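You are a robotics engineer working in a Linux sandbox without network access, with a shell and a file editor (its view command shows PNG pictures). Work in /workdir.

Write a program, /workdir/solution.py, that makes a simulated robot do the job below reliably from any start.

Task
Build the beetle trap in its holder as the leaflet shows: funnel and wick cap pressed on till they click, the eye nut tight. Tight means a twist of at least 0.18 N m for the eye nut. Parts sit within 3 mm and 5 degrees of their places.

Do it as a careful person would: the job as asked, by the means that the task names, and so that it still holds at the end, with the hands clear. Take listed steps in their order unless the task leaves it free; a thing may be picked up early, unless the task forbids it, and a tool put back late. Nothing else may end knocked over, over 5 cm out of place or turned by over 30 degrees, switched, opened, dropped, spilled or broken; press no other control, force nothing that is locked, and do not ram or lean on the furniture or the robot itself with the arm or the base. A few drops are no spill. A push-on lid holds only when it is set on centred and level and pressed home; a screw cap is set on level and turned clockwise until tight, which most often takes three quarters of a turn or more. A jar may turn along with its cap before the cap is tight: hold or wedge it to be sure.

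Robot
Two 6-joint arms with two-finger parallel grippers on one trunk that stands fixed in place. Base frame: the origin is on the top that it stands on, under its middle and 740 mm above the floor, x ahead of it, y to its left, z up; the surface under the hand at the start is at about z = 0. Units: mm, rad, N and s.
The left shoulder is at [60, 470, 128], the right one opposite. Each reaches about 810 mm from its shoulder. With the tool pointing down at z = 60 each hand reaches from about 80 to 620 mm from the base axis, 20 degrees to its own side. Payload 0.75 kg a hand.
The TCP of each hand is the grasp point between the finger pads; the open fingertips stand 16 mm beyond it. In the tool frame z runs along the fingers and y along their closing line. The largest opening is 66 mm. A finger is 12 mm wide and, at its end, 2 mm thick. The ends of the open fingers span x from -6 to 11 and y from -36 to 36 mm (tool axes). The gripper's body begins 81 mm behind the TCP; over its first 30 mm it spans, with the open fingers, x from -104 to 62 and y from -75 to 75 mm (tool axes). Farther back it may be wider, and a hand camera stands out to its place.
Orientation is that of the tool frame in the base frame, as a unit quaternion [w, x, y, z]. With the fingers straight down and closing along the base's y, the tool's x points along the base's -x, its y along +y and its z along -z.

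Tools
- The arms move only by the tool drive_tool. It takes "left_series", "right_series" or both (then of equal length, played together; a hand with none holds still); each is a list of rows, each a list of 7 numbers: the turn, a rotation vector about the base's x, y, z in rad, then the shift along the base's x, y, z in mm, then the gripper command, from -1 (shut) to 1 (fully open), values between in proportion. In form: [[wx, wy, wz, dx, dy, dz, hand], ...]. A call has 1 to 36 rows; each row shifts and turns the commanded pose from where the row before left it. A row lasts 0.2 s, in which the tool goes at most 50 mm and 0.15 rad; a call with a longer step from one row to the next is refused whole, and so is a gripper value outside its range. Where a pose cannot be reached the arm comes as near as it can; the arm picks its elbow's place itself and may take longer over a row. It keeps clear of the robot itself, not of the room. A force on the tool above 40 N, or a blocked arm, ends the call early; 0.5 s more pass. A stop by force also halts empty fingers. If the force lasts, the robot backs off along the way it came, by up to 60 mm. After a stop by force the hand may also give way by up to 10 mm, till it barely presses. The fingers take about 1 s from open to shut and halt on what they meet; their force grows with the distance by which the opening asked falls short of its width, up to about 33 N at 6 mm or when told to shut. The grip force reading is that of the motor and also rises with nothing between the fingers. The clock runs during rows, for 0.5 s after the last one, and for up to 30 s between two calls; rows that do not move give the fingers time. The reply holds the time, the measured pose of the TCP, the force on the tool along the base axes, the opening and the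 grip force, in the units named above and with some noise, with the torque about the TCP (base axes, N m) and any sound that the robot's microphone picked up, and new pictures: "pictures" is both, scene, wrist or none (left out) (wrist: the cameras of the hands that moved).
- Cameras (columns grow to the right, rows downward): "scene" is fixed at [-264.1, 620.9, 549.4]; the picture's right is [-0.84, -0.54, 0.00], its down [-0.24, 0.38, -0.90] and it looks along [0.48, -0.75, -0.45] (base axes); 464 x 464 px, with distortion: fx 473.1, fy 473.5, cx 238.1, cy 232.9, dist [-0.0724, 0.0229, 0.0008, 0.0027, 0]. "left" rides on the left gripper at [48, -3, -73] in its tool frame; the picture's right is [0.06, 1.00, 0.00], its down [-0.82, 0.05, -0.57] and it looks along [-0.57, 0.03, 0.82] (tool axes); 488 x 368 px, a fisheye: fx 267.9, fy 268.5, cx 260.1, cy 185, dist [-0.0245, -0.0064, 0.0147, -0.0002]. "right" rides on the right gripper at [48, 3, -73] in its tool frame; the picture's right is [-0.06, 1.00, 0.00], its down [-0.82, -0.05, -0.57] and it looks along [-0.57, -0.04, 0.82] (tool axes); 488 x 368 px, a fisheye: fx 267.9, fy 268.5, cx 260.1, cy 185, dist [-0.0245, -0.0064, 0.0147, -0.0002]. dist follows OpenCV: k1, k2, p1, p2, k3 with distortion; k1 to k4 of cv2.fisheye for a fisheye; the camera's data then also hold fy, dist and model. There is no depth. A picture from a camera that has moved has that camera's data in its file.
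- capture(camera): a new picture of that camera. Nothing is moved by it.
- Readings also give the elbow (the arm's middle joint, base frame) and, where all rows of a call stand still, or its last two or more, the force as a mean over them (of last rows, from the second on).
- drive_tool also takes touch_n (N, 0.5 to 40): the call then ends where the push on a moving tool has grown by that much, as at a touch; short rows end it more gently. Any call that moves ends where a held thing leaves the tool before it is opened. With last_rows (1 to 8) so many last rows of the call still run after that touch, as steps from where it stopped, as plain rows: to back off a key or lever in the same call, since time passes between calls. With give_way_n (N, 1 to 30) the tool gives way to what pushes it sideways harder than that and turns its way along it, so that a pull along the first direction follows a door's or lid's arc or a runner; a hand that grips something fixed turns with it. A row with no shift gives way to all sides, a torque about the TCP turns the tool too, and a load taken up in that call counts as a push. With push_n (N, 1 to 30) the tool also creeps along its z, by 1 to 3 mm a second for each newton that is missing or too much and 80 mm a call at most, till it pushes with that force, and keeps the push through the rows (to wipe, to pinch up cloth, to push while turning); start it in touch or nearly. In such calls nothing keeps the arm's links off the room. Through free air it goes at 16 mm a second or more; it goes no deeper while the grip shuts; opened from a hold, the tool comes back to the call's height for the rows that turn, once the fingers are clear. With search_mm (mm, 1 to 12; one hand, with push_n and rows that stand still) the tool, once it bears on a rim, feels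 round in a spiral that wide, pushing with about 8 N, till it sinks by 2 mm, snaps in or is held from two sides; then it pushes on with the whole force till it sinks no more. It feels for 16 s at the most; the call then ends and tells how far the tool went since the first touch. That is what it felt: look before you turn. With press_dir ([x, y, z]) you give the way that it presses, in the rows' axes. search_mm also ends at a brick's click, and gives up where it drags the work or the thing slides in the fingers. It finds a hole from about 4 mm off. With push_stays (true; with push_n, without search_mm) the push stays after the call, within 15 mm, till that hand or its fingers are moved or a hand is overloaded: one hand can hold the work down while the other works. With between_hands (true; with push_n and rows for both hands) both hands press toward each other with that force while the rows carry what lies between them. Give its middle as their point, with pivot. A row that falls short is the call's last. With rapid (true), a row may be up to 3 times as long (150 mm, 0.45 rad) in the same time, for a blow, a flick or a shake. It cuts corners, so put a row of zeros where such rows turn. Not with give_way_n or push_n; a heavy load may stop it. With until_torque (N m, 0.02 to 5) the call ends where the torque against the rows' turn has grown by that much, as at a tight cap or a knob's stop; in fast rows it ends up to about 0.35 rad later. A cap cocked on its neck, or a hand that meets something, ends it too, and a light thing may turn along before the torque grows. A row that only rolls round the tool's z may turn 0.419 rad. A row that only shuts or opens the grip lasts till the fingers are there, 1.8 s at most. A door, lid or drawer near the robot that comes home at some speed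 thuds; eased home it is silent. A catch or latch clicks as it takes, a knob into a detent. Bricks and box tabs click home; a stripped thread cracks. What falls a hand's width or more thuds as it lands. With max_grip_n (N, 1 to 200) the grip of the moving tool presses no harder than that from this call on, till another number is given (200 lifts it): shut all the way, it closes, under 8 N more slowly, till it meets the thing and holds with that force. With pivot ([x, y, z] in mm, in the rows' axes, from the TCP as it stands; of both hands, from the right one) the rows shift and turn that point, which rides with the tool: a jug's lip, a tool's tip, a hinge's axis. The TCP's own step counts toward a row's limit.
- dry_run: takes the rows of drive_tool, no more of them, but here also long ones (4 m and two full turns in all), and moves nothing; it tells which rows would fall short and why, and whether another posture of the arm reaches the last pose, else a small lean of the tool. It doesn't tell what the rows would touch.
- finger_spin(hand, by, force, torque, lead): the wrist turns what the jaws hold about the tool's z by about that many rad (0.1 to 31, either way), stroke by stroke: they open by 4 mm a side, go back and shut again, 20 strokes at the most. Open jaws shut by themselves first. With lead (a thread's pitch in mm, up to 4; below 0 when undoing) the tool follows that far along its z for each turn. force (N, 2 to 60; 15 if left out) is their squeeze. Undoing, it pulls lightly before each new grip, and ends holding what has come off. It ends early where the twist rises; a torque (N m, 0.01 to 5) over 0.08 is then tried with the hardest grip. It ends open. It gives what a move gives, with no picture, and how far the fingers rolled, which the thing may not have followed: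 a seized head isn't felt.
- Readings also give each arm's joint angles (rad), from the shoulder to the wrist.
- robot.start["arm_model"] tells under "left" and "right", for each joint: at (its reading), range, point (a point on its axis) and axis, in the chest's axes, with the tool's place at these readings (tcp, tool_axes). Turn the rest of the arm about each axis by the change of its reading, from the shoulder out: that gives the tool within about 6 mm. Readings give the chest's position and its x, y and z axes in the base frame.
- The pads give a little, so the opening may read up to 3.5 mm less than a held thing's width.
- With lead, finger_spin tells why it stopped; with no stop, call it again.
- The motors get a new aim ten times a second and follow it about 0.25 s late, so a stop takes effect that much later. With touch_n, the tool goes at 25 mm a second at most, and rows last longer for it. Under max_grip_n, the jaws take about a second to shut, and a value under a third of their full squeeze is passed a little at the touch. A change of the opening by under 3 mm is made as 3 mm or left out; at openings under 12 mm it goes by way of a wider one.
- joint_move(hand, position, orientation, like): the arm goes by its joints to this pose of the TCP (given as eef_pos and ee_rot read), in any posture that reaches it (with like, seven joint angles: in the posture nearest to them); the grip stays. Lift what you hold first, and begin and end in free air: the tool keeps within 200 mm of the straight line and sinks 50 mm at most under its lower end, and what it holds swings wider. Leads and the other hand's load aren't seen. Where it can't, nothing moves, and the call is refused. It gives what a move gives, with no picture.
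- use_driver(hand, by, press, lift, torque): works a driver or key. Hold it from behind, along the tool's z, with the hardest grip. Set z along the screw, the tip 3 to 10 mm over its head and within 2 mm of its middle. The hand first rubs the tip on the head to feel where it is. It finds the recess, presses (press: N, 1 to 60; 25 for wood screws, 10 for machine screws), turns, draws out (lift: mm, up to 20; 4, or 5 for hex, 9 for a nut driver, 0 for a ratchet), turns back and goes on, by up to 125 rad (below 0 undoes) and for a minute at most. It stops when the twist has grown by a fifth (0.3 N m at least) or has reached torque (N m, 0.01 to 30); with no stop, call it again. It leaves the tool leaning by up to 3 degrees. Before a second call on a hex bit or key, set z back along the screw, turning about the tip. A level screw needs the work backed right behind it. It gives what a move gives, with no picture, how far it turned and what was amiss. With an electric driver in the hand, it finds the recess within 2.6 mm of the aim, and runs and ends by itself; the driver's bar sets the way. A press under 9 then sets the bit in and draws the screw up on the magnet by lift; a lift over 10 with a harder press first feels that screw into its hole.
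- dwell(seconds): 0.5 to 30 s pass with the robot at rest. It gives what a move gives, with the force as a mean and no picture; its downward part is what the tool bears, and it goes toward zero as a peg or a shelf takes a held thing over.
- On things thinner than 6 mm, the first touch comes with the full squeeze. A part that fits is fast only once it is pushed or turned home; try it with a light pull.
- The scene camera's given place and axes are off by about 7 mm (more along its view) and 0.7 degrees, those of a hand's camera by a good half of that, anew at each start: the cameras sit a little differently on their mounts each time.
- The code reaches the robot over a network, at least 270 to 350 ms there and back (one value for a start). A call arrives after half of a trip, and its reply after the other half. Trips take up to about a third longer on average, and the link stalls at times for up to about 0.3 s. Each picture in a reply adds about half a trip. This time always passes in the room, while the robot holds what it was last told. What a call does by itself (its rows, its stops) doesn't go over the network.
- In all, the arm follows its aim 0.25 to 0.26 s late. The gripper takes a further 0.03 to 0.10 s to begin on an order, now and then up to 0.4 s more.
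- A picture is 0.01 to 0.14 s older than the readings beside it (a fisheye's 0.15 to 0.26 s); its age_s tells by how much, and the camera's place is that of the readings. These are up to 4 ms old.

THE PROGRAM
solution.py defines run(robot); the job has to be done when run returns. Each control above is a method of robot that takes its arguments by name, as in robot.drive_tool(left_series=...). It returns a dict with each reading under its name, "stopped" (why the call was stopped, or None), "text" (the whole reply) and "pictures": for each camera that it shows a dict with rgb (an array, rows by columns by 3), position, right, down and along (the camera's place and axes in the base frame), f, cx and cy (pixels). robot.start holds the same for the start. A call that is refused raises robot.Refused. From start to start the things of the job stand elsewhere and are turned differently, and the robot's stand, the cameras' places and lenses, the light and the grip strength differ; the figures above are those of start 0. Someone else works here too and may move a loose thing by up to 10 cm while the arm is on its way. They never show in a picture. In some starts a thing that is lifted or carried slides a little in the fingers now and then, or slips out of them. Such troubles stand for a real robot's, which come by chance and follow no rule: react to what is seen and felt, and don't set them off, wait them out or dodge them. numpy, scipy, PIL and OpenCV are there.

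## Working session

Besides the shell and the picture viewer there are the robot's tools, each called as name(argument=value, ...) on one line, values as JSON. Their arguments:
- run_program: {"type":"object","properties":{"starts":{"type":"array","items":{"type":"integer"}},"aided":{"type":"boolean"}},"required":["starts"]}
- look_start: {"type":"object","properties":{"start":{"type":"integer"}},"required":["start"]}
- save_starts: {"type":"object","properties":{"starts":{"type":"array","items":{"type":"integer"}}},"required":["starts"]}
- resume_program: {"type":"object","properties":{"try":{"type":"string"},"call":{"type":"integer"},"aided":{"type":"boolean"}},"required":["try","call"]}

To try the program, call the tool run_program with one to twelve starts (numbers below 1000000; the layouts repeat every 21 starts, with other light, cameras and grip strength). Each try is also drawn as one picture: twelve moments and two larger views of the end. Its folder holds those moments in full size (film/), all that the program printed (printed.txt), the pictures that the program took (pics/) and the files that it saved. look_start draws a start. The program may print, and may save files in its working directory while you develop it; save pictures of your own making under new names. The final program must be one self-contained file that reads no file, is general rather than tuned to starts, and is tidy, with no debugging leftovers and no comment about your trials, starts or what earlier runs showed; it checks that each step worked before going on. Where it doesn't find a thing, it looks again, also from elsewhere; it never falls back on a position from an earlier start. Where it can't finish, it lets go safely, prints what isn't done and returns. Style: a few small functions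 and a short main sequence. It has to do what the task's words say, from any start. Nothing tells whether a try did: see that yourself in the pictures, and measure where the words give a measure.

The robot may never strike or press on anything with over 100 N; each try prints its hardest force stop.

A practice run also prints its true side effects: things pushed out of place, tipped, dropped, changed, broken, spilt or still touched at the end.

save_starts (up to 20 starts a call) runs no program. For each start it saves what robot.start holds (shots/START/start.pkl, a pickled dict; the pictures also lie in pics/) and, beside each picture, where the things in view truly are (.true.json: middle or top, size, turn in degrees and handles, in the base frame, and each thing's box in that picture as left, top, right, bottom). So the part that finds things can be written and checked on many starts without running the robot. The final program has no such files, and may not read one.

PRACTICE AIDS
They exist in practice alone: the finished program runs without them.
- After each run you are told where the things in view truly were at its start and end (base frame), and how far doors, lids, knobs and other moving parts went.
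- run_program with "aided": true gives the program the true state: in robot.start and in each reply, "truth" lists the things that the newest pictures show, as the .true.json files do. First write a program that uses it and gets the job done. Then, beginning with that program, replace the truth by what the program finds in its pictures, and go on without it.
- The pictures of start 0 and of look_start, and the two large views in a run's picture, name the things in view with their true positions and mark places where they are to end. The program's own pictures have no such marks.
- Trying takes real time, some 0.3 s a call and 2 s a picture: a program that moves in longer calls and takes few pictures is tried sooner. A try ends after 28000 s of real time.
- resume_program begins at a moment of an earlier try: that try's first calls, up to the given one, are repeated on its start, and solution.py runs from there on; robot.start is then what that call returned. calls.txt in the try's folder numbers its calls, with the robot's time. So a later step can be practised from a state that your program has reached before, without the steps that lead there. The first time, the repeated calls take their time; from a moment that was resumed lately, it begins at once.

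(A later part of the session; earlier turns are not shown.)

```bash
cd /workdir && cat src/30_kinematics.py src/40_arm.py src/45_calibration.py
```

```text
# ---------------------------------------------------------------- the arms' geometry

UPPER_ARM, FOREARM, HAND = np.array([59.5, 0., 300.]), 300., 200.
LOWEST = np.array([-2.95, -1.7, .3, -2.95, .2, -2.95])
HIGHEST = np.array([2.95, 1.18, 3.05, 2.95, 2.13, 2.95])
FLANGE = about(Y_AXIS, 90)


def links(shoulder, q):
    """Poses of the upper arm, the forearm, the wrist and the tool."""
    upper = shift(*shoulder) @ turn([0, 0, q[0]]) @ turn([0, q[1], 0])
    fore = upper @ shift(*UPPER_ARM) @ turn([0, q[2] - np.pi / 2, 0])
    wrist = fore @ shift(FOREARM) @ turn([q[3], 0, 0]) @ turn([0, q[4], 0])
    return upper, fore, wrist, wrist @ turn([q[5], 0, 0]) @ shift(HAND) @ FLANGE


def joints_for(shoulder, tool):
    """Elbow-up joint angles for a tool pose; the arm is stretched towards it if it is too far."""
    w = tool[:3, 3] - HAND * tool[:3, 2] - shoulder
    a, d = np.linalg.norm(UPPER_ARM), np.linalg.norm(w)
    heading, rise = np.arctan2(w[1], w[0]), np.arctan2(w[2], np.hypot(w[0], w[1]))
    up = rise + np.arccos(np.clip((a * a + d * d - FOREARM ** 2) / (2 * a * d), -1, 1))
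    out = rise - np.arccos(np.clip((FOREARM ** 2 + d * d - a * a) / (2 * FOREARM * d), -1, 1))
    lean = np.arctan2(UPPER_ARM[2], UPPER_ARM[0]) - up
    M = turn([0, out, 0]) @ turn([0, 0, -heading]) @ tool @ FLANGE.T
    return np.array([heading, lean, np.pi / 2 - lean - out, np.arctan2(M[1, 0], -M[2, 0]),
                     np.arccos(np.clip(M[0, 0], -1, 1)), np.arctan2(M[0, 1], M[0, 2])])


def read_pose(reply, side):
    T = shift(*reply[side + "_eef_pos"])
    T[:3, :3] = Rotation.from_quat(np.roll(reply[side + "_ee_rot"], -1)).as_matrix()
    return T


def camera_pose(picture):
    return frame(picture["right"], picture["along"], picture["position"])


# ---------------------------------------------------------------- an arm and its camera

# Likely errors of the readings: joints, camera shift and turn, base shift and tilt, link lengths.
ERROR_SIZES = np.r_[np.array([.7, .5, .5, 2, 2, 2]) * DEG, [4.] * 3, [.25 * DEG] * 3,
                    [2.] * 3, [.3 * DEG] * 2, [1.] * 3]
FRICTION = np.array([0, .007, .007, 0, .003, 0])
FRICTION_PER_MM, SAG_PER_MM = 2e-5, 4.2e-5
OPEN = 66.


class Trouble(Exception):
    """A step did not go as it should."""


class Arm:
    """Its poses are true ones, as far as `errors` accounts for the faults of the readings."""

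    def __init__(self, robot, side, things):
        self.robot, self.side, self.things, self.other = robot, side, things, None
        self.shoulder = np.array([60., 470. if side == "left" else -470., 128.])
        self.errors, self.heading, self.wood = np.zeros(len(ERROR_SIZES)), np.zeros(6), np.zeros(2)
        self.fingers, self.load, self.hold = 1., None, None
        self.note(robot.start)
        self.goal = self.joints
        picture = robot.start["pictures"][side]
        self.lens = Lens(picture)
        self.mount = inv(self.read) @ camera_pose(picture)

    def note(self, reply):
        self.reply, self.read = reply, read_pose(reply, self.side)
        self.width = reply[self.side + "_grip_width"]
        if self.load:
            self.load.pose = self.pose @ self.hold

    def carry(self, part):
        """From now on the part (or nothing) moves with the tool."""
        self.load, self.hold = part, part and inv(self.pose) @ part.pose

    def tool_at(self, q, errors=None):
        e = self.errors if errors is None else errors
        upper, fore, _, tool = links(np.zeros(3), q + e[:6])
        tool[:3, 3] += upper[:3, 0] * e[17] + upper[:3, 2] * e[18] + fore[:3, 0] * e[19]
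        return nudge(shift(*self.shoulder), np.r_[e[12:17], 0]) @ tool

    def camera_in_tool(self, errors=None):
        return nudge(self.mount, (self.errors if errors is None else errors)[6:12])

    def joints_at(self, pose):
        """The joint readings at which the tool truly has this pose."""
        q = joints_for(self.shoulder, pose) - self.errors[:6]
        plain = links(self.shoulder, q + self.errors[:6])[3]
        return joints_for(self.shoulder, plain @ inv(self.tool_at(q)) @ pose) - self.errors[:6]

    @property
    def joints(self):
        return joints_for(self.shoulder, self.read)

    @property
    def pose(self):
        return self.tool_at(self.joints)

    def body(self, q, width):
        upper, fore = links(self.shoulder, q + self.errors[:6])[:2]
        tool = self.tool_at(q)
        return [Thing("upper arm", UPPER_LINK, pose=upper), Thing("forearm", FORE_LINK, pose=fore),
                Thing("palm", PALM, pose=tool), *fingers_at(tool, width)]

    def command_for(self, q):
        """The pose to ask for, so that the soft joints come to q against weight and friction."""
        reach = np.hypot(*links(np.zeros(3), q)[2][:2, 3])
        lead = self.heading * FRICTION
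        lead[1] += reach * (self.heading[1] * FRICTION_PER_MM - SAG_PER_MM)
        return links(self.shoulder, q + lead)[3]

    def rows_through(self, path):
        rows, command = [], self.command_for(self.goal)
        for q in path:
            self.heading = np.clip(self.heading + (q - self.goal) / .003, -1, 1)
            self.goal, before, command = q, command, self.command_for(q)
            step = gap(before, command)
            parts = int(max(np.linalg.norm(step[:3]) / 48, np.linalg.norm(step[3:]) / .145)) + 1
            rows += [np.roll(step / parts, 3)] * parts
        return rows

    def play(self, path, rest=1, **options):
        """Drive through the joint angles of the path, a row for each; tells if it got to the end."""
        rows = [[*map(float, row), self.fingers] for row in self.rows_through(path) + [np.zeros(6)] * rest]
        for k in range(0, len(rows), 36):
            self.note(self.robot.drive_tool(**{self.side + "_series": rows[k:k + 36]}, **options))
            if self.reply["stopped"]:
                self.goal = self.joints
                return False
        return True

    def line(self, start, end, stride=20.):
        """Joint angles along a straight line, slower at both ends."""
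        step = gap(start, end)
        count = int(1.5 * max(np.linalg.norm(step[:3]), 300 * np.linalg.norm(step[3:])) / stride) + 1
        shares = (1 - np.cos(np.linspace(0, np.pi, count + 1)[1:])) / 2
        return [self.joints_at(nudge(start, step * s)) for s in shares]

    def glide(self, pose, stride=12., **options):
        """Go straight on from where the tool was last sent, even if something has held it back."""
        return self.play(self.line(self.tool_at(self.goal), pose, stride), **options)

    def move(self, pose, stride=12., **options):
        """Go straight on through free air, making up for what the last move fell short."""
        self.goal = self.joints
        return self.glide(pose, stride, **options)

    def set_fingers(self, width, **options):
        self.fingers = float(np.clip(2 * width / OPEN - 1, -1, 1))
        self.play([], rest=8, **options)

    def look(self):
        view = View(self, self.robot.capture(camera=self.side)["pictures"][self.side])
        view.hands = self.other.body(self.other.joints, self.other.width)
        return view


def swing(start, end, stride=30.):
    """Joint angles on the straight way between two postures."""
    count = int(max(effort(start, end) / stride, abs(end - start).max() / .11)) + 1
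    return [start + (end - start) * k / count for k in range(1, count + 1)]


def effort(start, end):
    """About how far the hand travels between two postures."""
    return np.linalg.norm((end - start) * [500, 500, 400, 180, 220, 140])


def fingers_at(tool, width):
    return [Thing("finger", shape, pose=tool @ shift(y=way * width / 2)) for shape, way in zip(FINGERS, (1, -1))]


class View:
    """A picture from a hand's camera, and where it was taken."""

    def __init__(self, arm, picture):
        self.arm, self.lens, self.width = arm, arm.lens, arm.width
        self.joints = joints_for(arm.shoulder, camera_pose(picture) @ inv(arm.mount))
        self.pose = self.pose_for(arm.errors)
        self.rgb = picture["rgb"]
        smooth = cv2.GaussianBlur(self.rgb.astype(np.float32), (0, 0), .6)
        self.tones = np.sqrt(smooth + 10)
        self.log = np.log(smooth + 8)
        self.chroma = self.log[..., [0, 2]] - self.log[..., 1:2]
        self.masked = self.finger_mask()
        self.hands = []
        self.colours = {}

    def finger_mask(self):
        mask = np.zeros(self.rgb.shape[:2], np.uint8)
        for finger in fingers_at(inv(self.arm.camera_in_tool()), self.width):
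            uv = self.lens.pixels(carry(finger.pose, finger.shape.points))
            for low, high in itertools.pairwise(level[4] for level in FINGER_LEVELS):
                band = abs(finger.shape.points[:, 2] - (low + high) / 2) < (high - low) / 2 + .1
                cv2.fillConvexPoly(mask, cv2.convexHull(uv[band].astype(np.int32)), 1)
        mask[self.rgb.max(2) < 3] = 1
        return cv2.dilate(mask, np.ones((9, 9), np.uint8)) > 0

    def shows(self, uv):
        height, width = self.masked.shape
        x, y = np.clip(uv[..., 0], 0, width - 1).astype(int), np.clip(uv[..., 1], 0, height - 1).astype(int)
        return (x > 3) & (y > 3) & (x < width - 4) & (y < height - 4) & ~self.masked[y, x]

    def likeness(self, colour):
        """How much each pixel looks like the colour, judged against the wood."""
        if not self.colours:
            r, b = np.moveaxis(self.chroma - self.arm.wood, 2, 0).astype(np.float32)
            red = ramp(r + 1.5 * b, .42, .62) * ramp(r, .1, .3)
            lit = ramp(self.log[..., 1] - np.median(self.log[~self.masked][::7, 1]), -1.2, -.8)
            self.colours = dict(red=red, brown=ramp(r + b, .08, .2) * ramp(r, .08, .18) * (1 - red),
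                                amber=ramp(-b, .1, .28) * ramp(r + b, .2, .05),
                                pale=ramp(b - r, .13, .27) * ramp(r, .1, 0) * lit)
        return self.colours[colour]

    def pose_for(self, errors):
        return self.arm.tool_at(self.joints, errors) @ self.arm.camera_in_tool(errors)

    def pixels(self, points):
        return self.lens.pixels(carry(inv(self.pose), points))


# ---------------------------------------------------------------- calibration on the table's grain

def table_grid(step):
    x, y = np.meshgrid(np.arange(-70, 620, step), np.arange(-700, 640, step))
    return np.dstack([x, y, 0 * x]).astype(np.float32)


def learn_looks(arm, views):
    """Find the wood's colour in this camera, and mask the fingers: they are dark in every view."""
    bright = np.percentile([v.rgb.max(2) for v in views], 70, axis=0)
    fingers = (bright < .62 * np.median(bright[:100, 100:])).astype(np.uint8)
    fingers = cv2.dilate(fingers, np.ones((9, 9), np.uint8)) > 0
    arm.wood = np.median(np.concatenate([v.chroma[~fingers] for v in views if v.pose[2, 2] < -.9]), 0)
    for view in views:
        view.masked = fingers


def grain_map(view, grid):
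    """The wood grain as seen from straight above, and where this view shows it."""
    wood = (abs(view.chroma - view.arm.wood - [.02, -.03]) < [.11, .15]).all(2) & ~view.masked
    wood = cv2.morphologyEx(wood.astype(np.uint8), cv2.MORPH_CLOSE, np.ones((3, 3), np.uint8))
    wood = cv2.erode(wood, np.ones((5, 5), np.uint8), borderValue=0)
    uv = view.pixels(grid).astype(np.float32)
    near = ((grid - view.pose[:3, 3]) ** 2).sum(2) < 700 * view.pose[2, 3]
    shown = (cv2.remap(wood, uv, None, cv2.INTER_NEAREST) * near).astype(np.float32)
    grey = cv2.remap(view.log[..., :2].mean(2), uv, None, cv2.INTER_LINEAR) * shown
    fine, coarse = (cv2.GaussianBlur(grey, (0, 0), s) / (cv2.GaussianBlur(shown, (0, 0), s) + 1e-6)
                    for s in (.8, 3.5))
    return np.clip(fine - coarse, -.04, .04) * shown, shown


def match_patch(patch, window):
    """Offset of a patch from the middle of a window and that offset's weights, or None."""
    score = cv2.matchTemplate(window, patch, cv2.TM_CCOEFF_NORMED)
    _, best, _, (x, y) = cv2.minMaxLoc(score)
    if best < .45 or min(x, y) < 1 or max(x, y) > len(score) - 2:
        return None
    s = score[y - 1:y + 2, x - 1:x + 2].astype(float)
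    twist = (s[0, 2] + s[2, 0] - s[2, 2] - s[0, 0]) / 4
    peak = np.array([[2 * best - s[1, 2] - s[1, 0], twist], [twist, 2 * best - s[2, 1] - s[0, 1]]])
    if np.linalg.eigvalsh(peak)[0] < .005:
        return None
    offset = np.linalg.solve(peak, [s[1, 2] - s[1, 0], s[2, 1] - s[0, 1]]) / 2 + [x, y] - len(score) // 2
    return offset, np.linalg.cholesky(peak * 10 / (1.02 - best)).T


def grain_ties(views, step, reach, half=18):
    """Spots of the table seen in two views: the views' numbers, both rays, and weights."""
    grid, pad, ties = table_grid(step), half + reach, []
    maps, shown = zip(*(grain_map(view, grid) for view in views))
    full = [cv2.blur(s, (2 * half + 1,) * 2)[pad:-pad:half + 4, pad:-pad:half + 4] > .7 for s in shown]
    for i, j in itertools.combinations(range(len(views)), 2):
        for a, b in np.argwhere(full[i] & full[j]) * (half + 4) + pad:
            match = match_patch(maps[i][a - half:a + half + 1, b - half:b + half + 1],
                                maps[j][a - pad:a + pad + 1, b - pad:b + pad + 1])
            if match:
                rays = [carry(inv(views[i].pose), grid[a, b]),
                        carry(inv(views[j].pose), grid[a, b] + [*match[0] * step, 0])]
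                ties.append(((i, j), rays, match[1] / step))
    return [np.array(column) for column in zip(*ties)]


def tie_misfit(views, pairs, rays, weights):
    """How far apart the rays of each tie meet the table, and how that changes with the views' poses."""
    poses = np.array([view.pose for view in views])[pairs]
    d = np.einsum("nkij,nkj->nki", poses[..., :3, :3], rays)
    d *= (-poses[..., 2, 3] / d[..., 2])[..., None]
    spots = poses[..., :2, 3] + d[..., :2]
    along = np.concatenate([np.broadcast_to(np.eye(2), (len(d), 2, 2, 2)), -d[..., :2, None] / d[..., 2:, None]], 3)
    slopes = weights[:, None] @ np.concatenate([along, np.cross(d[:, :, None], along)], 3)
    J, n = np.zeros((len(d), 2, len(views), 6)), np.arange(len(d))
    J[n, :, pairs[:, 0]], J[n, :, pairs[:, 1]] = slopes[:, 0], -slopes[:, 1]
    return np.einsum("nij,nj->ni", weights, spots[:, 0] - spots[:, 1]), J.reshape(2 * len(d), -1)


def apply_errors(arms, views, errors):
    """Hand out the arms' and the views' errors; returns how the views' poses change with them."""
    n = len(ERROR_SIZES)
    slopes = np.eye(6 * len(views), len(errors), 2 * n).reshape(len(views), 6, -1)
    for k, view in enumerate(views):
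        own = slice(n * arms.index(view.arm), n * arms.index(view.arm) + n)
        view.arm.errors = errors[own]
        pose = view.pose_for(errors[own])
        view.pose = nudge(pose, errors[2 * n + 6 * k:][:6])
        slopes[k, :, own] = np.array([gap(pose, view.pose_for(errors[own] + d)) for d in np.eye(n) * 1e-4]).T * 1e4
    return slopes.reshape(6 * len(views), -1)


def calibrate(arms, views):
    """Find the errors of the readings that make all views of the table's grain agree."""
    for arm in arms:
        learn_looks(arm, [view for view in views if view.arm is arm])
    sizes = np.r_[ERROR_SIZES, ERROR_SIZES, np.tile([.2] * 3 + [.001] * 3, len(views))]
    x = np.zeros(len(sizes))
    for step, reach, widths in ((2.5, 22, [20, 15, 10, 7, 5, 4, 3, 2, 2]), (2, 8, [5, 4, 3, 2, 1.5, 1.5]),
                                (1.25, 4, [2, 1.5, 1, 1, 1])):
        ties = grain_ties(views, step, reach)
        for width in widths:
            B = apply_errors(arms, views, x * sizes) * sizes
            misfit, J = tie_misfit(views, *ties)
            weighted = J.T * np.repeat(.5 / (1 + (misfit ** 2).sum(1) / width ** 2) ** 2, 2)
            x -= np.linalg.solve(B.T @ (weighted @ J) @ B + np.eye(len(x)), B.T @ (weighted @ misfit.ravel()) + x)
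        apply_errors(arms, views, x * sizes)
    if np.median(np.linalg.norm(misfit, axis=1)) > 1.5:
        raise Trouble("the views of the table do not agree")
```

```bash
cd /workdir && cat src/50_fitting.py src/55_search.py src/60_planning.py
```

```text
# ---------------------------------------------------------------- fitting shapes to pictures

class Thing:
    def __init__(self, name, shape, colour=None, pose=None):
        self.name, self.shape, self.colour, self.pose = name, shape, colour, pose

    @property
    def middle(self):
        return carry(self.pose, self.shape.middle)

    def hides(self, eye, points):
        local = inv(self.pose)
        return self.shape.hides(carry(local, eye), carry(local, points))


def sample(image, uv):
    return cv2.remap(image, uv.astype(np.float32), None, cv2.INTER_LINEAR, borderMode=cv2.BORDER_REPLICATE)


def seen_edges(view, thing, others):
    """The thing's edge samples in plain sight: points, pixels, outward normals there, and shares."""
    eye, shape, R = view.pose[:3, 3], thing.shape, thing.pose[:3, :3]
    k = shape.outline(carry(inv(thing.pose), eye))
    points = carry(thing.pose, shape.points[k])
    free = view.shows(view.pixels(points))
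    for other in others:
        if other is not thing and free.any():
            free[free] = ~other.hides(eye, points[free])
    k, points = k[free], points[free]
    uv = view.pixels(points)
    normals = unit(view.pixels(points + .1 * shape.tangents[k] @ R.T) - uv)[:, ::-1] * [1, -1]
    outward = view.pixels(points + .1 * shape.sides[k].sum(1) @ R.T) - uv
    return points, uv, normals * np.where((normals * outward).sum(1) < 0, -1, 1)[:, None], shape.share[k]


def find_edges(view, colour, uv, normals, reach):
    """Offset of the likeliest edge along each normal, and how clear it is."""
    s = np.arange(-reach - 1, reach + 1.1, .5)
    across = uv[:, None] + normals[:, None] * s[:, None]
    along = (normals[:, ::-1] * [1, -1])[:, None]
    profile = sum(sample(view.tones, across + along * a) for a in (-1, 0, 1)) / 3
    slope = np.linalg.norm(profile[:, 2:] - profile[:, :-2], axis=2)
    before, here, after = slope[:, :-2], slope[:, 1:-1], slope[:, 2:]
    inside = sample(view.likeness(colour), across[:, 2:-2] - 1.7 * normals[:, None])
    clear = np.clip((here - .12) / .45, 0, 1) * (here >= before) * (here >= after) * (.25 + .75 * inside)
    best = np.arange(len(uv)), (clear * np.exp(-1.4 * (s[2:-2] / reach) ** 2)).argmax(1)
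    fine = .25 * (before - after)[best] / np.minimum((before + after - 2 * here)[best], -1e-6)
    return s[2:-2][best[1]] + np.clip(fine, -.5, .5), clear[best]


def edge_equations(view, thing, others, reach):
    """Edge offsets, their weights, and how they change as the thing and as the camera move."""
    points, uv, normals, share = seen_edges(view, thing, others)
    if not len(points):
        return None
    offsets, clear = find_edges(view, thing.colour, uv, normals, reach)
    g = np.array([((view.pixels(points + .01 * d) - uv) * normals).sum(1) * 100 for d in np.eye(3)]).T
    return (offsets, clear * share, np.c_[g, np.cross(points - thing.middle, g)],
            -np.c_[g, np.cross(points - view.pose[:3, 3], g)], share)


def refine(slacks, views, others=(), reaches=(6, 5, 4, 3, 2, 2), view_slack=(.4, .1)):
    """Move things till their edges lie on the pictures' edges; returns the share that does, for each.

    slacks holds for each thing how far it is likely to be off: across and up (mm), tilt and turn (degrees).
    """
    things, homes = list(slacks), [view.pose for view in views]
    sizes = np.concatenate([[a, a, up, tilt * DEG, tilt * DEG, yaw * DEG] for a, up, tilt, yaw in slacks.values()]
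                           + [np.repeat([view_slack[0], view_slack[1] * DEG], 3)] * len(views))
    moved = np.zeros(len(sizes))
    for reach in reaches:
        blocks, support = [], np.zeros((len(things), 2))
        for (j, view), (i, thing) in itertools.product(enumerate(views, len(things)), enumerate(things)):
            found = edge_equations(view, thing, [*things, *others, *view.hands], reach)
            if found:
                J = np.zeros((len(found[0]), len(sizes)))
                J[:, 6 * i:6 * i + 6], J[:, 6 * j:6 * j + 6] = found[2:4]
                blocks.append((found[0], found[1], J))
                support[i] += found[1] @ np.exp(-found[0] ** 2 / 1.5), found[4].sum()
        if not blocks:
            break
        offsets, weights, J = (np.concatenate(column) for column in zip(*blocks))
        step = np.zeros(len(sizes))
        for width in np.array([1, .7, .5, .35, .3]) * reach:
            weighted = J.T * (2 * weights / (1 + ((offsets - J @ step) / width) ** 2) ** 2)
            step = np.linalg.solve(weighted @ J + np.diag(sizes ** -2), weighted @ offsets - moved / sizes ** 2)
        moved += step
        for thing, own in zip(things, step.reshape(-1, 6)):
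            thing.pose = nudge(thing.pose @ shift(*thing.shape.middle), own) @ shift(*-thing.shape.middle)
        for view, own in zip(views, step.reshape(-1, 6)[len(things):]):
            view.pose = nudge(view.pose, own)
    for view, home in zip(views, homes):
        view.pose = home
    return dict(zip(things, support[:, 0] / (support[:, 1] + 5)))


# ---------------------------------------------------------------- searching for things

RANDOM = np.random.default_rng(1)
TABLE = np.array([[-60., -700.], [720., 450.]])


def resting(shape, tilt=0., spin=0., floor=0.):
    """The shape's pose when it rests, so tilted, with its middle over the origin."""
    T = about(X_AXIS, tilt) @ about(Z_AXIS, spin) @ shift(*-shape.middle)
    return shift(z=floor - carry(T, shape.points)[:, 2].min()) @ T


def colour_maps(views, colour, others):
    """For each view: the colour's likeness and a weight, nil where other things are in the way."""
    maps = []
    for view in views:
        free = (~view.masked).astype(np.uint8)
        for other in [*others, *view.hands]:
            points = carry(inv(view.pose) @ other.pose, other.shape.cloud)
            if points[:, 2].min() > 5:
                cv2.fillConvexPoly(free, cv2.convexHull(view.lens.pixels(points).astype(np.int32)), 0)
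        maps.append((view, np.dstack([view.likeness(colour) * free, free]).astype(np.float32)))
    return maps


def occupancy(maps, points):
    """In what share of the views each point shows in the colour."""
    sums = np.zeros((*points.shape[:2], 2), np.float32)
    for view, image in maps:
        local = carry(inv(view.pose), points).astype(np.float32)
        weight = np.minimum(1, (350 ** 2 / (local ** 2).sum(2)) ** 2)
        sums += cv2.remap(image, view.lens.pixels(local).astype(np.float32), None, cv2.INTER_LINEAR) * weight[..., None]
    return sums[..., 0] / (sums[..., 1] + .15)


def outline_scores(maps, shape, rest, places):
    """How well the colour fills the shape, and no more than it, at each place (x, y, yaw)."""
    core, halo = carry(rest, shape.core), carry(rest, shape.halo)
    local = np.r_[core, halo[halo[:, 2] > 0]]
    flat = (local[:, 0] + 1j * local[:, 1]) * np.exp(1j * places[:, 2:]) + places[:, :1] + 1j * places[:, 1:2]
    filled = occupancy(maps, np.dstack([flat.real, flat.imag, local[:, 2] + 0 * flat.real]))
    return filled[:, :len(core)].mean(1) - (filled[:, len(core):] ** 2).mean(1)


def likely_places(maps, shape, rest, area, step, count=2000):
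    """Places (x, y, yaw) drawn where a patch of the colour stands out."""
    cells = np.dstack(np.meshgrid(*[np.arange(low, high, step) for low, high in area.T]))
    heights = np.percentile(carry(rest, shape.core)[:, 2], [20, 60])
    filled = np.mean([occupancy(maps, np.dstack([cells, 0 * cells[..., 0] + z])) for z in heights], 0)
    patch, around = (cv2.GaussianBlur(filled, (0, 0), s * shape.radius / step, borderType=cv2.BORDER_CONSTANT)
                     for s in (.3, 1.5))
    odds = np.maximum(patch - around, 1e-3).ravel().astype(float) ** 3
    return np.c_[RANDOM.choice(cells.reshape(-1, 2), count, p=odds / odds.sum()), RANDOM.uniform(0, 2 * np.pi, count)]


def likely_poses(maps, shape, rest, area, count=3):
    """The best few poses, well apart, for a shape that rests so within the area; with their scores."""
    step = np.clip(shape.radius / 4, 4, 25)
    places = likely_places(maps, shape, rest, area, step)
    scores, found = outline_scores(maps, shape, rest, places), []
    while len(found) < count and len(places) and scores.max() > max([.08] + [.4 * f[0] for f in found]):
        near = np.linalg.norm(places[:, :2] - places[scores.argmax(), :2], axis=1) < .4 * shape.radius + 8
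        best = places[near][np.argsort(-scores[near])[:8]]
        for across, yaw in ((1, .5), (.8, .3), (.5, .2), (.3, .15), (.1, 3), (.2, .1), (.1, .05)):
            tries = np.r_[best, np.repeat(best, 14, 0)]
            tries[len(best):] += RANDOM.normal(size=(14 * len(best), 3)) * [across * step, across * step, yaw]
            tried = outline_scores(maps, shape, rest, tries)
            best = tries[np.argsort(-tried)[:8]]
        found.append((tried.max(), shift(*best[0, :2]) @ turn([0, 0, best[0, 2]]) @ rest))
        places, scores = places[~near], scores[~near]
    return found


def facing(views, point, count=8):
    """The nearest of the views that show the point."""
    views = [view for view in views if view.shows(view.pixels(point))]
    return sorted(views, key=lambda view: np.linalg.norm(view.pose[:3, 3] - point))[:count]


def search(thing, rests, views, others, area):
    """The thing's likeliest pose within the area, and a merit for it, up to 1."""
    maps, best = colour_maps(views, thing.colour, others), (0., None)
    tries = sorted((f for rest in rests for f in likely_poses(maps, thing.shape, rest, area)), key=lambda f: -f[0])
    for score, pose in tries[:5]:
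        if score > .55 * tries[0][0]:
            trial = Thing(thing.name, thing.shape, thing.colour, pose)
            support = refine({trial: (6, .5, .5, 10)}, facing(views, trial.middle), others)[trial]
            best = max(best, (np.sqrt(score * support), trial.pose), key=lambda b: b[0])
    return best


# ---------------------------------------------------------------- reach and clearance

LONGEST = 596.
DOWN = about(Y_AXIS, 180)
PARKED = np.array([0, -40, 115, 0, 95, 0]) * DEG


def ease(arm, q):
    """How far (mm, roughly) a posture is from the arm's limits; below zero it is beyond them."""
    span = np.linalg.norm(links(np.zeros(3), q)[2][:3, 3])
    return min(LONGEST - span, 150 * (q - LOWEST).min(), 150 * (HIGHEST - q).min(), 150 * (2.2 - abs(q[3])))


@functools.lru_cache(64)
def hand_points(width):
    """Points on the hand, each with the room that it wants beyond the fingers' own."""
    fingers = [carry(finger.pose, finger.shape.cloud) for finger in fingers_at(np.eye(4), width)]
    points = np.concatenate([PALM.cloud, *fingers])
    return points, 5 * ramp(points[:, 2], -20, -100)


class Space:
    """What an arm has to keep clear of."""

    def __init__(self, arm, without=(), alone=False):
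        self.arm = arm
        things = [t for t in arm.things if t.pose is not None and t not in without and t is not arm.load]
        things += [] if alone else arm.other.body(arm.other.joints, arm.other.width)
        self.tree = cKDTree(np.concatenate([carry(t.pose, t.shape.cloud) for t in things]))

    def around(self, points, spare=0.):
        distance = self.tree.query(points, distance_upper_bound=32)[0]
        return min(20., (np.minimum(distance, points[:, 2] + 2) - spare).min())

    def clearance(self, q, width, load=None):
        """The least room (mm, 20 at most) around the arm, its hand and the points of its load."""
        upper, fore = links(self.arm.shoulder, q + self.arm.errors[:6])[:2]
        tool, (hand, spare) = self.arm.tool_at(q), hand_points(round(width))
        own = carry(inv(fore) @ tool, PALM.cloud[PALM.cloud[:, 2] > -141])
        rooms = [self.around(carry(tool, hand), spare),
                 self.around(np.r_[carry(upper, UPPER_LINK.cloud), carry(fore, FORE_LINK.cloud)], 10.),
                 np.linalg.norm(own - np.clip(own * X_AXIS, 0, 260), axis=1).min() - 30]
        return min(rooms + ([] if load is None else [self.around(carry(tool, load))]))

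    def room(self, poses, width):
        """The least of ease and clearance over several poses of the tool."""
        postures = [self.arm.joints_at(pose) for pose in poses]
        room = min(ease(self.arm, q) + 3 for q in postures)
        if any(effort(a, b) > 600 for a, b in itertools.pairwise(postures)):
            return -1.
        for q in postures:
            if room > 0:
                room = min(room, self.clearance(q, width))
        return room


def find_way(arm, end):
    """Postures that lead to the end, clear of everything."""
    space, start = Space(arm), arm.joints
    load = arm.load and carry(arm.hold, arm.load.shape.cloud[::2])
    ends = [(q, space.clearance(q, arm.width, load)) for q in (start, end)]
    tilt = max(tilt_of(arm.tool_at(q) @ arm.hold) for q in (start, end)) if arm.load else 0

    def passable(a, b):
        postures = swing(a, b, 18.)
        for q in (postures[k] for k in RANDOM.permutation(len(postures))):
            if space.clearance(q, arm.width, load) < min(16, *(c - 1.5 + .06 * effort(q, e) for e, c in ends)):
                return False
            if arm.load and arm.load.shape is VIAL and tilt_of(arm.tool_at(q) @ arm.hold) > tilt + 20:
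                return False
        return True

    if passable(start, end):
        return [end]
    trees = [[start]], [[end]]
    for attempt in range(500):
        middle = start + (end - start) * RANDOM.uniform() + [0, -.15, -.05, 0, 0, 0]
        via = middle + RANDOM.normal(size=6) * min(.1 + attempt / 150, .7)
        if ease(arm, via) < 0 or space.clearance(via, arm.width, load) < 18:
            continue
        reached = []
        for tree in trees:
            nearest = sorted(tree, key=lambda way: effort(way[0], way[-1]) + 1.5 * effort(way[-1], via))[:2]
            reached.append(next((way + [via] for way in nearest if passable(way[-1], via)), None))
            tree += [reached[-1]] if reached[-1] else []
        if all(reached):
            return reached[0][1:] + reached[1][-2::-1]
    raise Trouble(f"the {arm.side} arm finds no free way")


def travel(arm, end):
    arm.goal = arm.joints
    stops = [arm.joints, *find_way(arm, end)]
    path = [q for a, b in itertools.pairwise(stops) for q in swing(a, b, 22. if arm.load else 32.) + [b]]
    if not arm.play(path):
        raise Trouble(f"the {arm.side} arm was stopped on its way")


def park(arm):
    if effort(arm.joints, PARKED) > 60:
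        travel(arm, PARKED)


# ---------------------------------------------------------------- choosing where to look from

def in_sight(eye, points, things):
    free = np.ones(len(points), bool)
    for thing in things:
        if free.any():
            free[free] = ~thing.hides(eye, points[free])
    return free


def vantage(arm, target, taken=(), distance=150., rise=25., prefer=None):
    """A posture that shows the target's surroundings well, and from another side than the views taken."""
    space, camera = Space(arm), shift(*-arm.camera_in_tool()[:3, 3])
    screens = arm.other.body(arm.other.joints, arm.other.width)
    spots = target + 14 * unit(np.array(list(itertools.product((-1, 0, 1), repeat=3))))
    tries = []
    for heading, up, far in itertools.product(range(0, 360, 15), (-12, 0, 15, 35), (1, 1.3, 1.8)):
        way = carry(about(Z_AXIS, heading) @ about(Y_AXIS, -min(rise + up, 85)), X_AXIS)
        merit = -abs(up) / 40 - np.log(far) * 2 - sum(2.5 * (way @ unit(v.pose[:3, 3] - target)) ** 2 for v in taken)
        merit += 0 if prefer is None else 3 * abs(unit(way[:2]) @ prefer[:2]) ** 3
        tries.append((merit, way, target + way * distance * far))
    best = -np.inf, None
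    for merit, way, eye in sorted(tries, key=lambda t: -t[0]):
        if merit < best[0]:
            break
        tools = [frame(Z_AXIS, -way, eye) @ about(Z_AXIS, roll) @ about(Y_AXIS, 20) @ camera
                 for roll in range(0, 360, 45)]
        postures = [q for q in map(arm.joints_at, tools) if ease(arm, q) > 8]
        postures = sorted(postures, key=lambda q: effort(arm.joints, q) + 150 * abs(q[3]))[:4]
        q = next((q for q in postures if space.clearance(q, OPEN) > 16), None)
        if q is not None:
            tall = [t for t in arm.things if t.pose is not None and np.linalg.norm(t.middle - target) > t.shape.radius + 15]
            merit -= 4 * (1 - in_sight(eye, spots, screens + tall).mean()) + effort(arm.joints, q) / 1500
            best = max(best, (merit, q), key=lambda b: b[0])
    return best[1]


def observe(arm, target, count=1, taken=(), **wishes):
    """Pictures of the target from so many sides, as far as the arm gets there."""
    views = []
    for _ in range(count):
        posture = vantage(arm, target, [*taken, *views], **wishes)
        if posture is not None:
            travel(arm, posture)
            views.append(arm.look())
    return views
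```

```bash
cd /workdir && cat src/65_kit.py src/70_finding.py src/75_handling.py src/80_joining.py src/90_main.py
```

```text
# ---------------------------------------------------------------- the kit

Grip = collections.namedtuple("Grip", "pose width cost")


def pinches(point, width, yaws, leans, depth=4., cost=0.):
    """Grips in a part's axes: the pads meet at the point, and the hand leans by so many degrees."""
    return [Grip(shift(*point) @ about(Z_AXIS, yaw) @ DOWN @ about(Y_AXIS, lean) @ shift(-3, 0, -depth), width, cost)
            for yaw in yaws for lean in leans]


def opening(grip):
    return min(OPEN, grip.width + 18)


def reachable(shape, grips):
    """Those of the grips that the open hand gets to without touching the shape."""
    tree = cKDTree(shape.cloud)
    return [grip for grip in grips if all(
        tree.query(carry(grip.pose @ shift(z=back), hand_points(opening(grip))[0]), distance_upper_bound=3)[0].min() > 2
        for back in (0, -15, -30))]


class Part(Thing):
    """rests: how it may lie about, the usual ways first; stands: how it may be set down; sure: merit that proves a find."""

    def __init__(self, name, shape, colour, grips, rests, stands=None, sure=.42, squeeze=200):
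        super().__init__(name, shape, colour)
        self.grips, self.rests, self.stands = reachable(shape, grips), rests, stands or rests[:1]
        self.sure, self.squeeze = sure, squeeze


def make_parts():
    square, round_, steep = range(0, 360, 90), range(0, 360, 20), range(-30, 31, 10)
    fin_grips = [grip for x in (-18, 0, 18) for z in (108, 85, 65)
                 for grip in pinches((x, 0, z), 3., (0, 180), range(-105, 106, 15), 0.)]
    return [
        Part("roof", ROOF, "red", pinches((0, 0, 20), 32., round_, steep, 11.), [resting(ROOF)]),
        *[Part(f"fin {k}", FIN, "red", fin_grips, [resting(FIN, floor=8)]) for k in (1, 2, 3, 4)],
        Part("funnel", FUNNEL, "red", pinches((0, 0, 125), 20.6, square, range(-90, 91, 15), 0.),
             [resting(FUNNEL), resting(FUNNEL, 54)]),
        Part("jar", JAR, "pale", pinches((0, 0, 58), 54., square, range(-60, 61, 15)), [resting(JAR)], squeeze=20),
        Part("strainer", STRAINER, "pale", pinches((0, 0, 51), 9.4, range(0, 360, 30), range(-40, 41, 10), 6.),
             [resting(STRAINER)], sure=.45),
        Part("cap", CAP, "pale", pinches((0, 0, 8.5), 22., round_, steep, 11.), [resting(CAP)], sure=.62),
        Part("nut", NUT, "pale", pinches((0, 0, 9.5), 20., (0, 180), range(-20, 21, 5), 9.)
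             + pinches((0, 0, 9.5), 20., (90, 270), [*range(-130, -39, 5), *range(40, 131, 5)], 9.),
             [resting(NUT, 104), resting(NUT)], sure=.52),
        Part("vial", VIAL, "amber", pinches((0, 0, 46), 26., round_, range(-45, 46, 15), 8.),
             [resting(VIAL), resting(VIAL, floor=8)], sure=.33)]


def fixtures():
    return [Thing("mast foot", MAST_FOOT, pose=shift()), Thing("mast", MAST, pose=shift()),
            Thing("left foot", ARM_FOOT, pose=shift(60, 470)), Thing("right foot", ARM_FOOT, pose=shift(60, -470))]


def named(things, name):
    return next(thing for thing in things if thing.name == name)


def known(things, but=None):
    return [thing for thing in things if thing.pose is not None and thing is not but]


# ---------------------------------------------------------------- finding things

SURVEY = {
    "left": [(-25, -25, 110, -35, 95, -35), (-25, -15, 105, -35, 65, -120), (-45, 10, 75, -35, 80, -150),
             (-35, 10, 70, -40, 120, -100), (-55, 20, 50, -25, 115, -60), (-105, -20, 110, 40, 105, -75),
             (-105, -40, 120, 35, 75, 145), (-70, 10, 70, 35, 85, 80), (-65, 25, 40, 20, 110, 110),
             (-55, 20, 55, 35, 115, 140), (30, -45, 120, -30, 85, 85)],
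    "right": [(85, -40, 115, -40, 95, -110), (85, -20, 105, -30, 105, -90), (70, 10, 75, -30, 75, -125),
              (55, 15, 55, -30, 120, -115), (25, -20, 110, -40, 85, -75), (-10, 0, 75, -20, 110, -120),
              (-30, -30, 115, 40, 95, 65), (-30, 10, 65, 20, 105, 145), (-40, -45, 125, 15, 60, 145),
              (30, 25, 45, 35, 110, 130), (55, 25, 45, 35, 100, 85), (80, -30, 115, -35, 100, 95),
              (65, -40, 115, 35, 85, 50), (60, -15, 100, 30, 105, 35)]}


def first_survey(arms):
    """Pictures of the whole table, from high above all that stands on it."""
    for arm in arms:
        arm.glide(shift(z=max(0., 275 - arm.pose[2, 3])) @ arm.pose)
    views = []
    arms[1].play(swing(arms[1].goal, PARKED))
    for arm in arms:
        for posture in SURVEY[arm.side]:
            arm.play(swing(arm.goal, np.array(posture) * DEG), rest=2)
            views.append(arm.look())
    return views


def find(thing, rests, views, things, sure, area=TABLE):
    """Search the views for the thing; its pose is None unless it is found beyond doubt."""
    for _ in range(3):
        merit, pose = search(thing, rests, views, known(things, thing), area)
        if merit > sure + .08:
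            break
    DBG("find", thing.name, merit, pose is not None and pose[:3, 3])
    thing.pose = pose if merit > sure else None
    return thing.pose is not None


def find_rack(views, things):
    """The fins show where the rack is, and the rack which way they point."""
    tops, rack = Thing("fin tops", FIN_TOPS, "red"), named(things, "rack")
    if not find(tops, [resting(FIN_TOPS, floor=44)], views, things, .36):
        return
    views = facing(views, tops.middle)
    ways = [Thing("rack", RACK, "brown", tops.pose @ about(Z_AXIS, angle)) for angle in (0, 180)]
    way = np.argmax([refine({way: (.5, .1, .1, .3)}, views, [tops], (3, 2))[way] for way in ways])
    rack.pose = tops.pose @ about(Z_AXIS, 180 * way)
    for k, y in enumerate(SLOTS, 1):
        named(things, f"fin {k}").pose = rack.pose @ shift(0, y, 8)


def find_all(views, things):
    """Big things first, so that they are not taken for small ones."""
    for name in ("roof", "rack", "funnel", "holder", "leaflet", "jar", "strainer", "cap", "nut", "vial"):
        thing = named(things, name)
        if name == "rack":
            find_rack(views, things)
        elif isinstance(thing, Part):
            find(thing, thing.rests, views, things, thing.sure)
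        else:
            find(thing, [resting(thing.shape)], views, things, .45)


# ---------------------------------------------------------------- taking things and setting them down

APPROACH = 70.
Move = collections.namedtuple("Move", "arm grip end")


def taking(tool):
    """The tool's poses on its way to a part, and away with it."""
    return [shift(z=55) @ tool, tool, tool @ shift(z=-APPROACH / 2), tool @ shift(z=-APPROACH)]


def leaving(tool, rise):
    """The tool's poses on its way down with a part, and away without it."""
    return [shift(z=rise) @ tool, shift(z=rise / 2) @ tool, tool, tool @ shift(z=-30)]


def slant(tool):
    return np.arccos(np.clip(-tool[2, 2], -1, 1)) / DEG


class Planner:
    """Chooses arm and grip that bring a part from one pose to another with the most room to spare."""

    def __init__(self, arms, part):
        self.arms, self.part, self.rooms = arms, part, {}
        self.spaces = {arm: Space(arm, [part], alone=True) for arm in arms}

    def room(self, arm, grip, pose, rise=None):
        """Room for taking the part at this pose, or with a rise given, for leaving it there."""
        key = arm, id(grip), pose.tobytes(), rise
        if key not in self.rooms:
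            tool = pose @ grip.pose
            poses, width = (taking(tool), opening(grip)) if rise is None else (leaving(tool, rise), grip.width + 8)
            self.rooms[key] = self.spaces[arm].room(poses, width) if slant(tool) < 110 else -1.
        return self.rooms[key]

    def moves(self, start, ends, rise, arms=None):
        """All feasible moves with their merits, lazily, the cheapest first; start or ends may be None."""
        options = []
        for arm, grip, end in itertools.product(arms or self.arms, self.part.grips, ends or [None]):
            slants = [slant(pose @ grip.pose) for pose in (start, end) if pose is not None]
            options.append((grip.cost + sum(slants) / 40 + (arm.side == "left"), Move(arm, grip, end)))
        for cost, move in sorted(options, key=lambda option: option[0]):
            room = 7. if move.end is None else self.room(move.arm, move.grip, move.end, rise)
            if room > 1.5 and start is not None:
                room = min(room, self.room(move.arm, move.grip, start))
            if room > 1.5:
                yield cost, min(room, 7.) - cost, move

    def best(self, start, ends, rise):
        best = -np.inf, None
        for cost, merit, move in self.moves(start, ends, rise):
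            if 7 - cost <= best[0]:
                break
            best = max(best, (merit, move), key=lambda b: b[0])
        return best[1]

    def free_places(self):
        for _ in range(150):
            stand = self.part.stands[RANDOM.integers(len(self.part.stands))]
            pose = shift(*RANDOM.uniform([130, -400], [480, 120])) @ about(Z_AXIS, RANDOM.uniform(0, 360)) @ stand
            if self.spaces[self.arms[0]].tree.query(carry(pose, self.part.shape.cloud))[0].min() > 35:
                yield pose

    def first_move(self, seats, rise):
        """The move to one of the seats, or else the first of those that lead there over the table."""
        for last in (True, False, False):
            move = self.best(self.part.pose, seats, rise)
            if move:
                return move, last
            places = (pose for pose in self.free_places() if next(self.moves(pose, seats, rise), None))
            seats, rise = list(itertools.islice(places, 12)), 50.
            if not seats:
                break
        raise Trouble(f"no hand can bring the {self.part.name} to its place")


def holds(arm, width):
    return max(width - 5, .6) < arm.width < width + 2.5


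def recheck(arm, part, slack):
    """Look if the part is still where it was thought to be, and correct its pose."""
    view, before = arm.look(), part.pose
    support = refine({part: slack}, [view], known(arm.things), (10, 8, 6, 4, 3, 2, 2), (.2, .05))[part]
    DBG("recheck", part.name, support, gap(before, part.pose))
    SHOW([view], [part], "recheck")
    if support < .3:
        part.pose = before
        raise Trouble(f"the {part.name} is not where it was")


def take(arm, part, grip):
    park(arm.other)
    arm.set_fingers(OPEN)
    travel(arm, arm.joints_at(part.pose @ grip.pose @ shift(z=-APPROACH)))
    recheck(arm, part, (4, .5, .7, 4))
    arm.set_fingers(opening(grip))
    for back in (25, 8, 0):
        if not arm.move(part.pose @ grip.pose @ shift(z=-back)):
            raise Trouble(f"the hand met something near the {part.name}")
        DBG("take", back, gap(part.pose @ grip.pose @ shift(z=-back), arm.pose))
    arm.set_fingers(0., max_grip_n=part.squeeze)
    DBG("grip", part.name, arm.width, grip.width, arm.reply[arm.side + "_gripper_force"])
    if not holds(arm, grip.width):
        raise Trouble(f"the hand missed the {part.name}")
    arm.carry(part)
    arm.hold[1, 3] = inv(grip.pose)[1, 3]
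    arm.glide(shift(z=55) @ arm.pose)


def let_go(arm, width):
    """Open the fingers a little and draw them back."""
    arm.set_fingers(width + 9)
    arm.carry(None)
    arm.move(arm.pose @ shift(z=-30))


def set_down(arm, part, pose, grip):
    tool = pose @ inv(arm.hold)
    travel(arm, arm.joints_at(shift(z=50) @ tool))
    for height in (15, 5):
        arm.move(shift(z=height) @ tool)
    arm.glide(shift(z=-1.5) @ tool, 3.)
    DBG("set down", gap(tool, arm.pose))
    let_go(arm, grip.width)
    part.pose = pose


def fetch(arms, part, seats, rise):
    """Get the part into a hand that can bring it to one of the seats; returns that move."""
    for _ in range(3):
        move, last = Planner(arms, part).first_move(seats, rise)
        DBG("move", part.name, move.arm.side, last, slant(part.pose @ move.grip.pose), slant(move.end @ move.grip.pose))
        take(move.arm, part, move.grip)
        if last:
            return move
        set_down(move.arm, part, move.end, move.grip)
    raise Trouble(f"the {part.name} does not get within reach")


# ---------------------------------------------------------------- joining parts

class Joint:
    """A held part on its way to its seat on the base; at the entry height it first meets the base."""

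    def __init__(self, arm, base, seat, entry, mouth):
        self.arm, self.part, self.base, self.seat, self.entry, self.mouth = arm, arm.load, base, seat, entry, mouth

    def tool_at(self, height, x=0., y=0.):
        return self.base.pose @ self.seat @ shift(x, y, height) @ inv(self.arm.hold)

    @property
    def offset(self):
        return gap(np.eye(4), inv(self.base.pose @ self.seat) @ self.part.pose)

    def sight(self, count=2):
        """Measure in fresh pictures how part and base lie to each other."""
        arm, before = self.arm, self.part.pose
        views = [*observe(arm.other, carry(self.base.pose, self.mouth), count), arm.look()]
        others, base_before = known(arm.things) + arm.body(arm.joints, arm.width)[2:], self.base.pose
        support = refine({self.part: (4, 4, 3, 3), self.base: (2, 1, .5, 1)}, views, others,
                         (12, 10, 8, 6, 4, 3, 2, 2), (1.5, .3))
        DBG("sight", *support.values(), gap(before, self.part.pose), gap(base_before, self.base.pose))
        SHOW(views, [self.part, self.base], "sight", others)
        arm.carry(self.part)

    def descend(self):
        for above in (10, 6, 3):
            self.arm.move(self.tool_at(self.entry + above), 3.)
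            DBG("above", above, self.offset)
        self.arm.move(self.tool_at(self.entry - 6), 2.)
        DBG("in", self.offset, self.arm.reply[self.arm.side + "_wrist_force"])
        return self.offset[2] < self.entry - 3


def join(arms, part, base, seats, entry, mouth, press=2.):
    move = fetch(arms, part, [base.pose @ seat for seat in seats], entry + 25)
    joint = Joint(move.arm, base, inv(base.pose) @ move.end, entry, mouth)
    arm = move.arm
    travel(arm, arm.joints_at(joint.tool_at(entry + 25)))
    arm.move(joint.tool_at(entry + 15))
    joint.sight()
    if not joint.descend():
        raise Trouble("stuck")
    arm.glide(joint.tool_at(4), 5.)
    DBG("low", joint.offset, arm.reply[arm.side + "_wrist_force"])
    arm.glide(joint.tool_at(-press), 2.)
    DBG("pressed", joint.offset, arm.reply["text"])
    arm.glide(joint.tool_at(0), 2.)
    let_go(arm, move.grip.width)
    views = observe(arm.other, part.middle, 2)
    support = refine({part: (3, 3, 2, 2), base: (2, 1, .5, 1)}, views, known(arm.things), view_slack=(1.5, .3))
    DBG("seated", *support.values(), joint.offset)
    SHOW(views, [part, base], "seated", known(arm.things))


# ---------------------------------------------------------------- the job

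def set_up(robot):
    things = [*fixtures(), *make_parts(), Thing("holder", HOLDER, "brown"), Thing("rack", RACK, "brown"),
              Thing("leaflet", LEAFLET, "pale")]
    arms = left, right = Arm(robot, "left", things), Arm(robot, "right", things)
    left.other, right.other = right, left
    return arms, things
```

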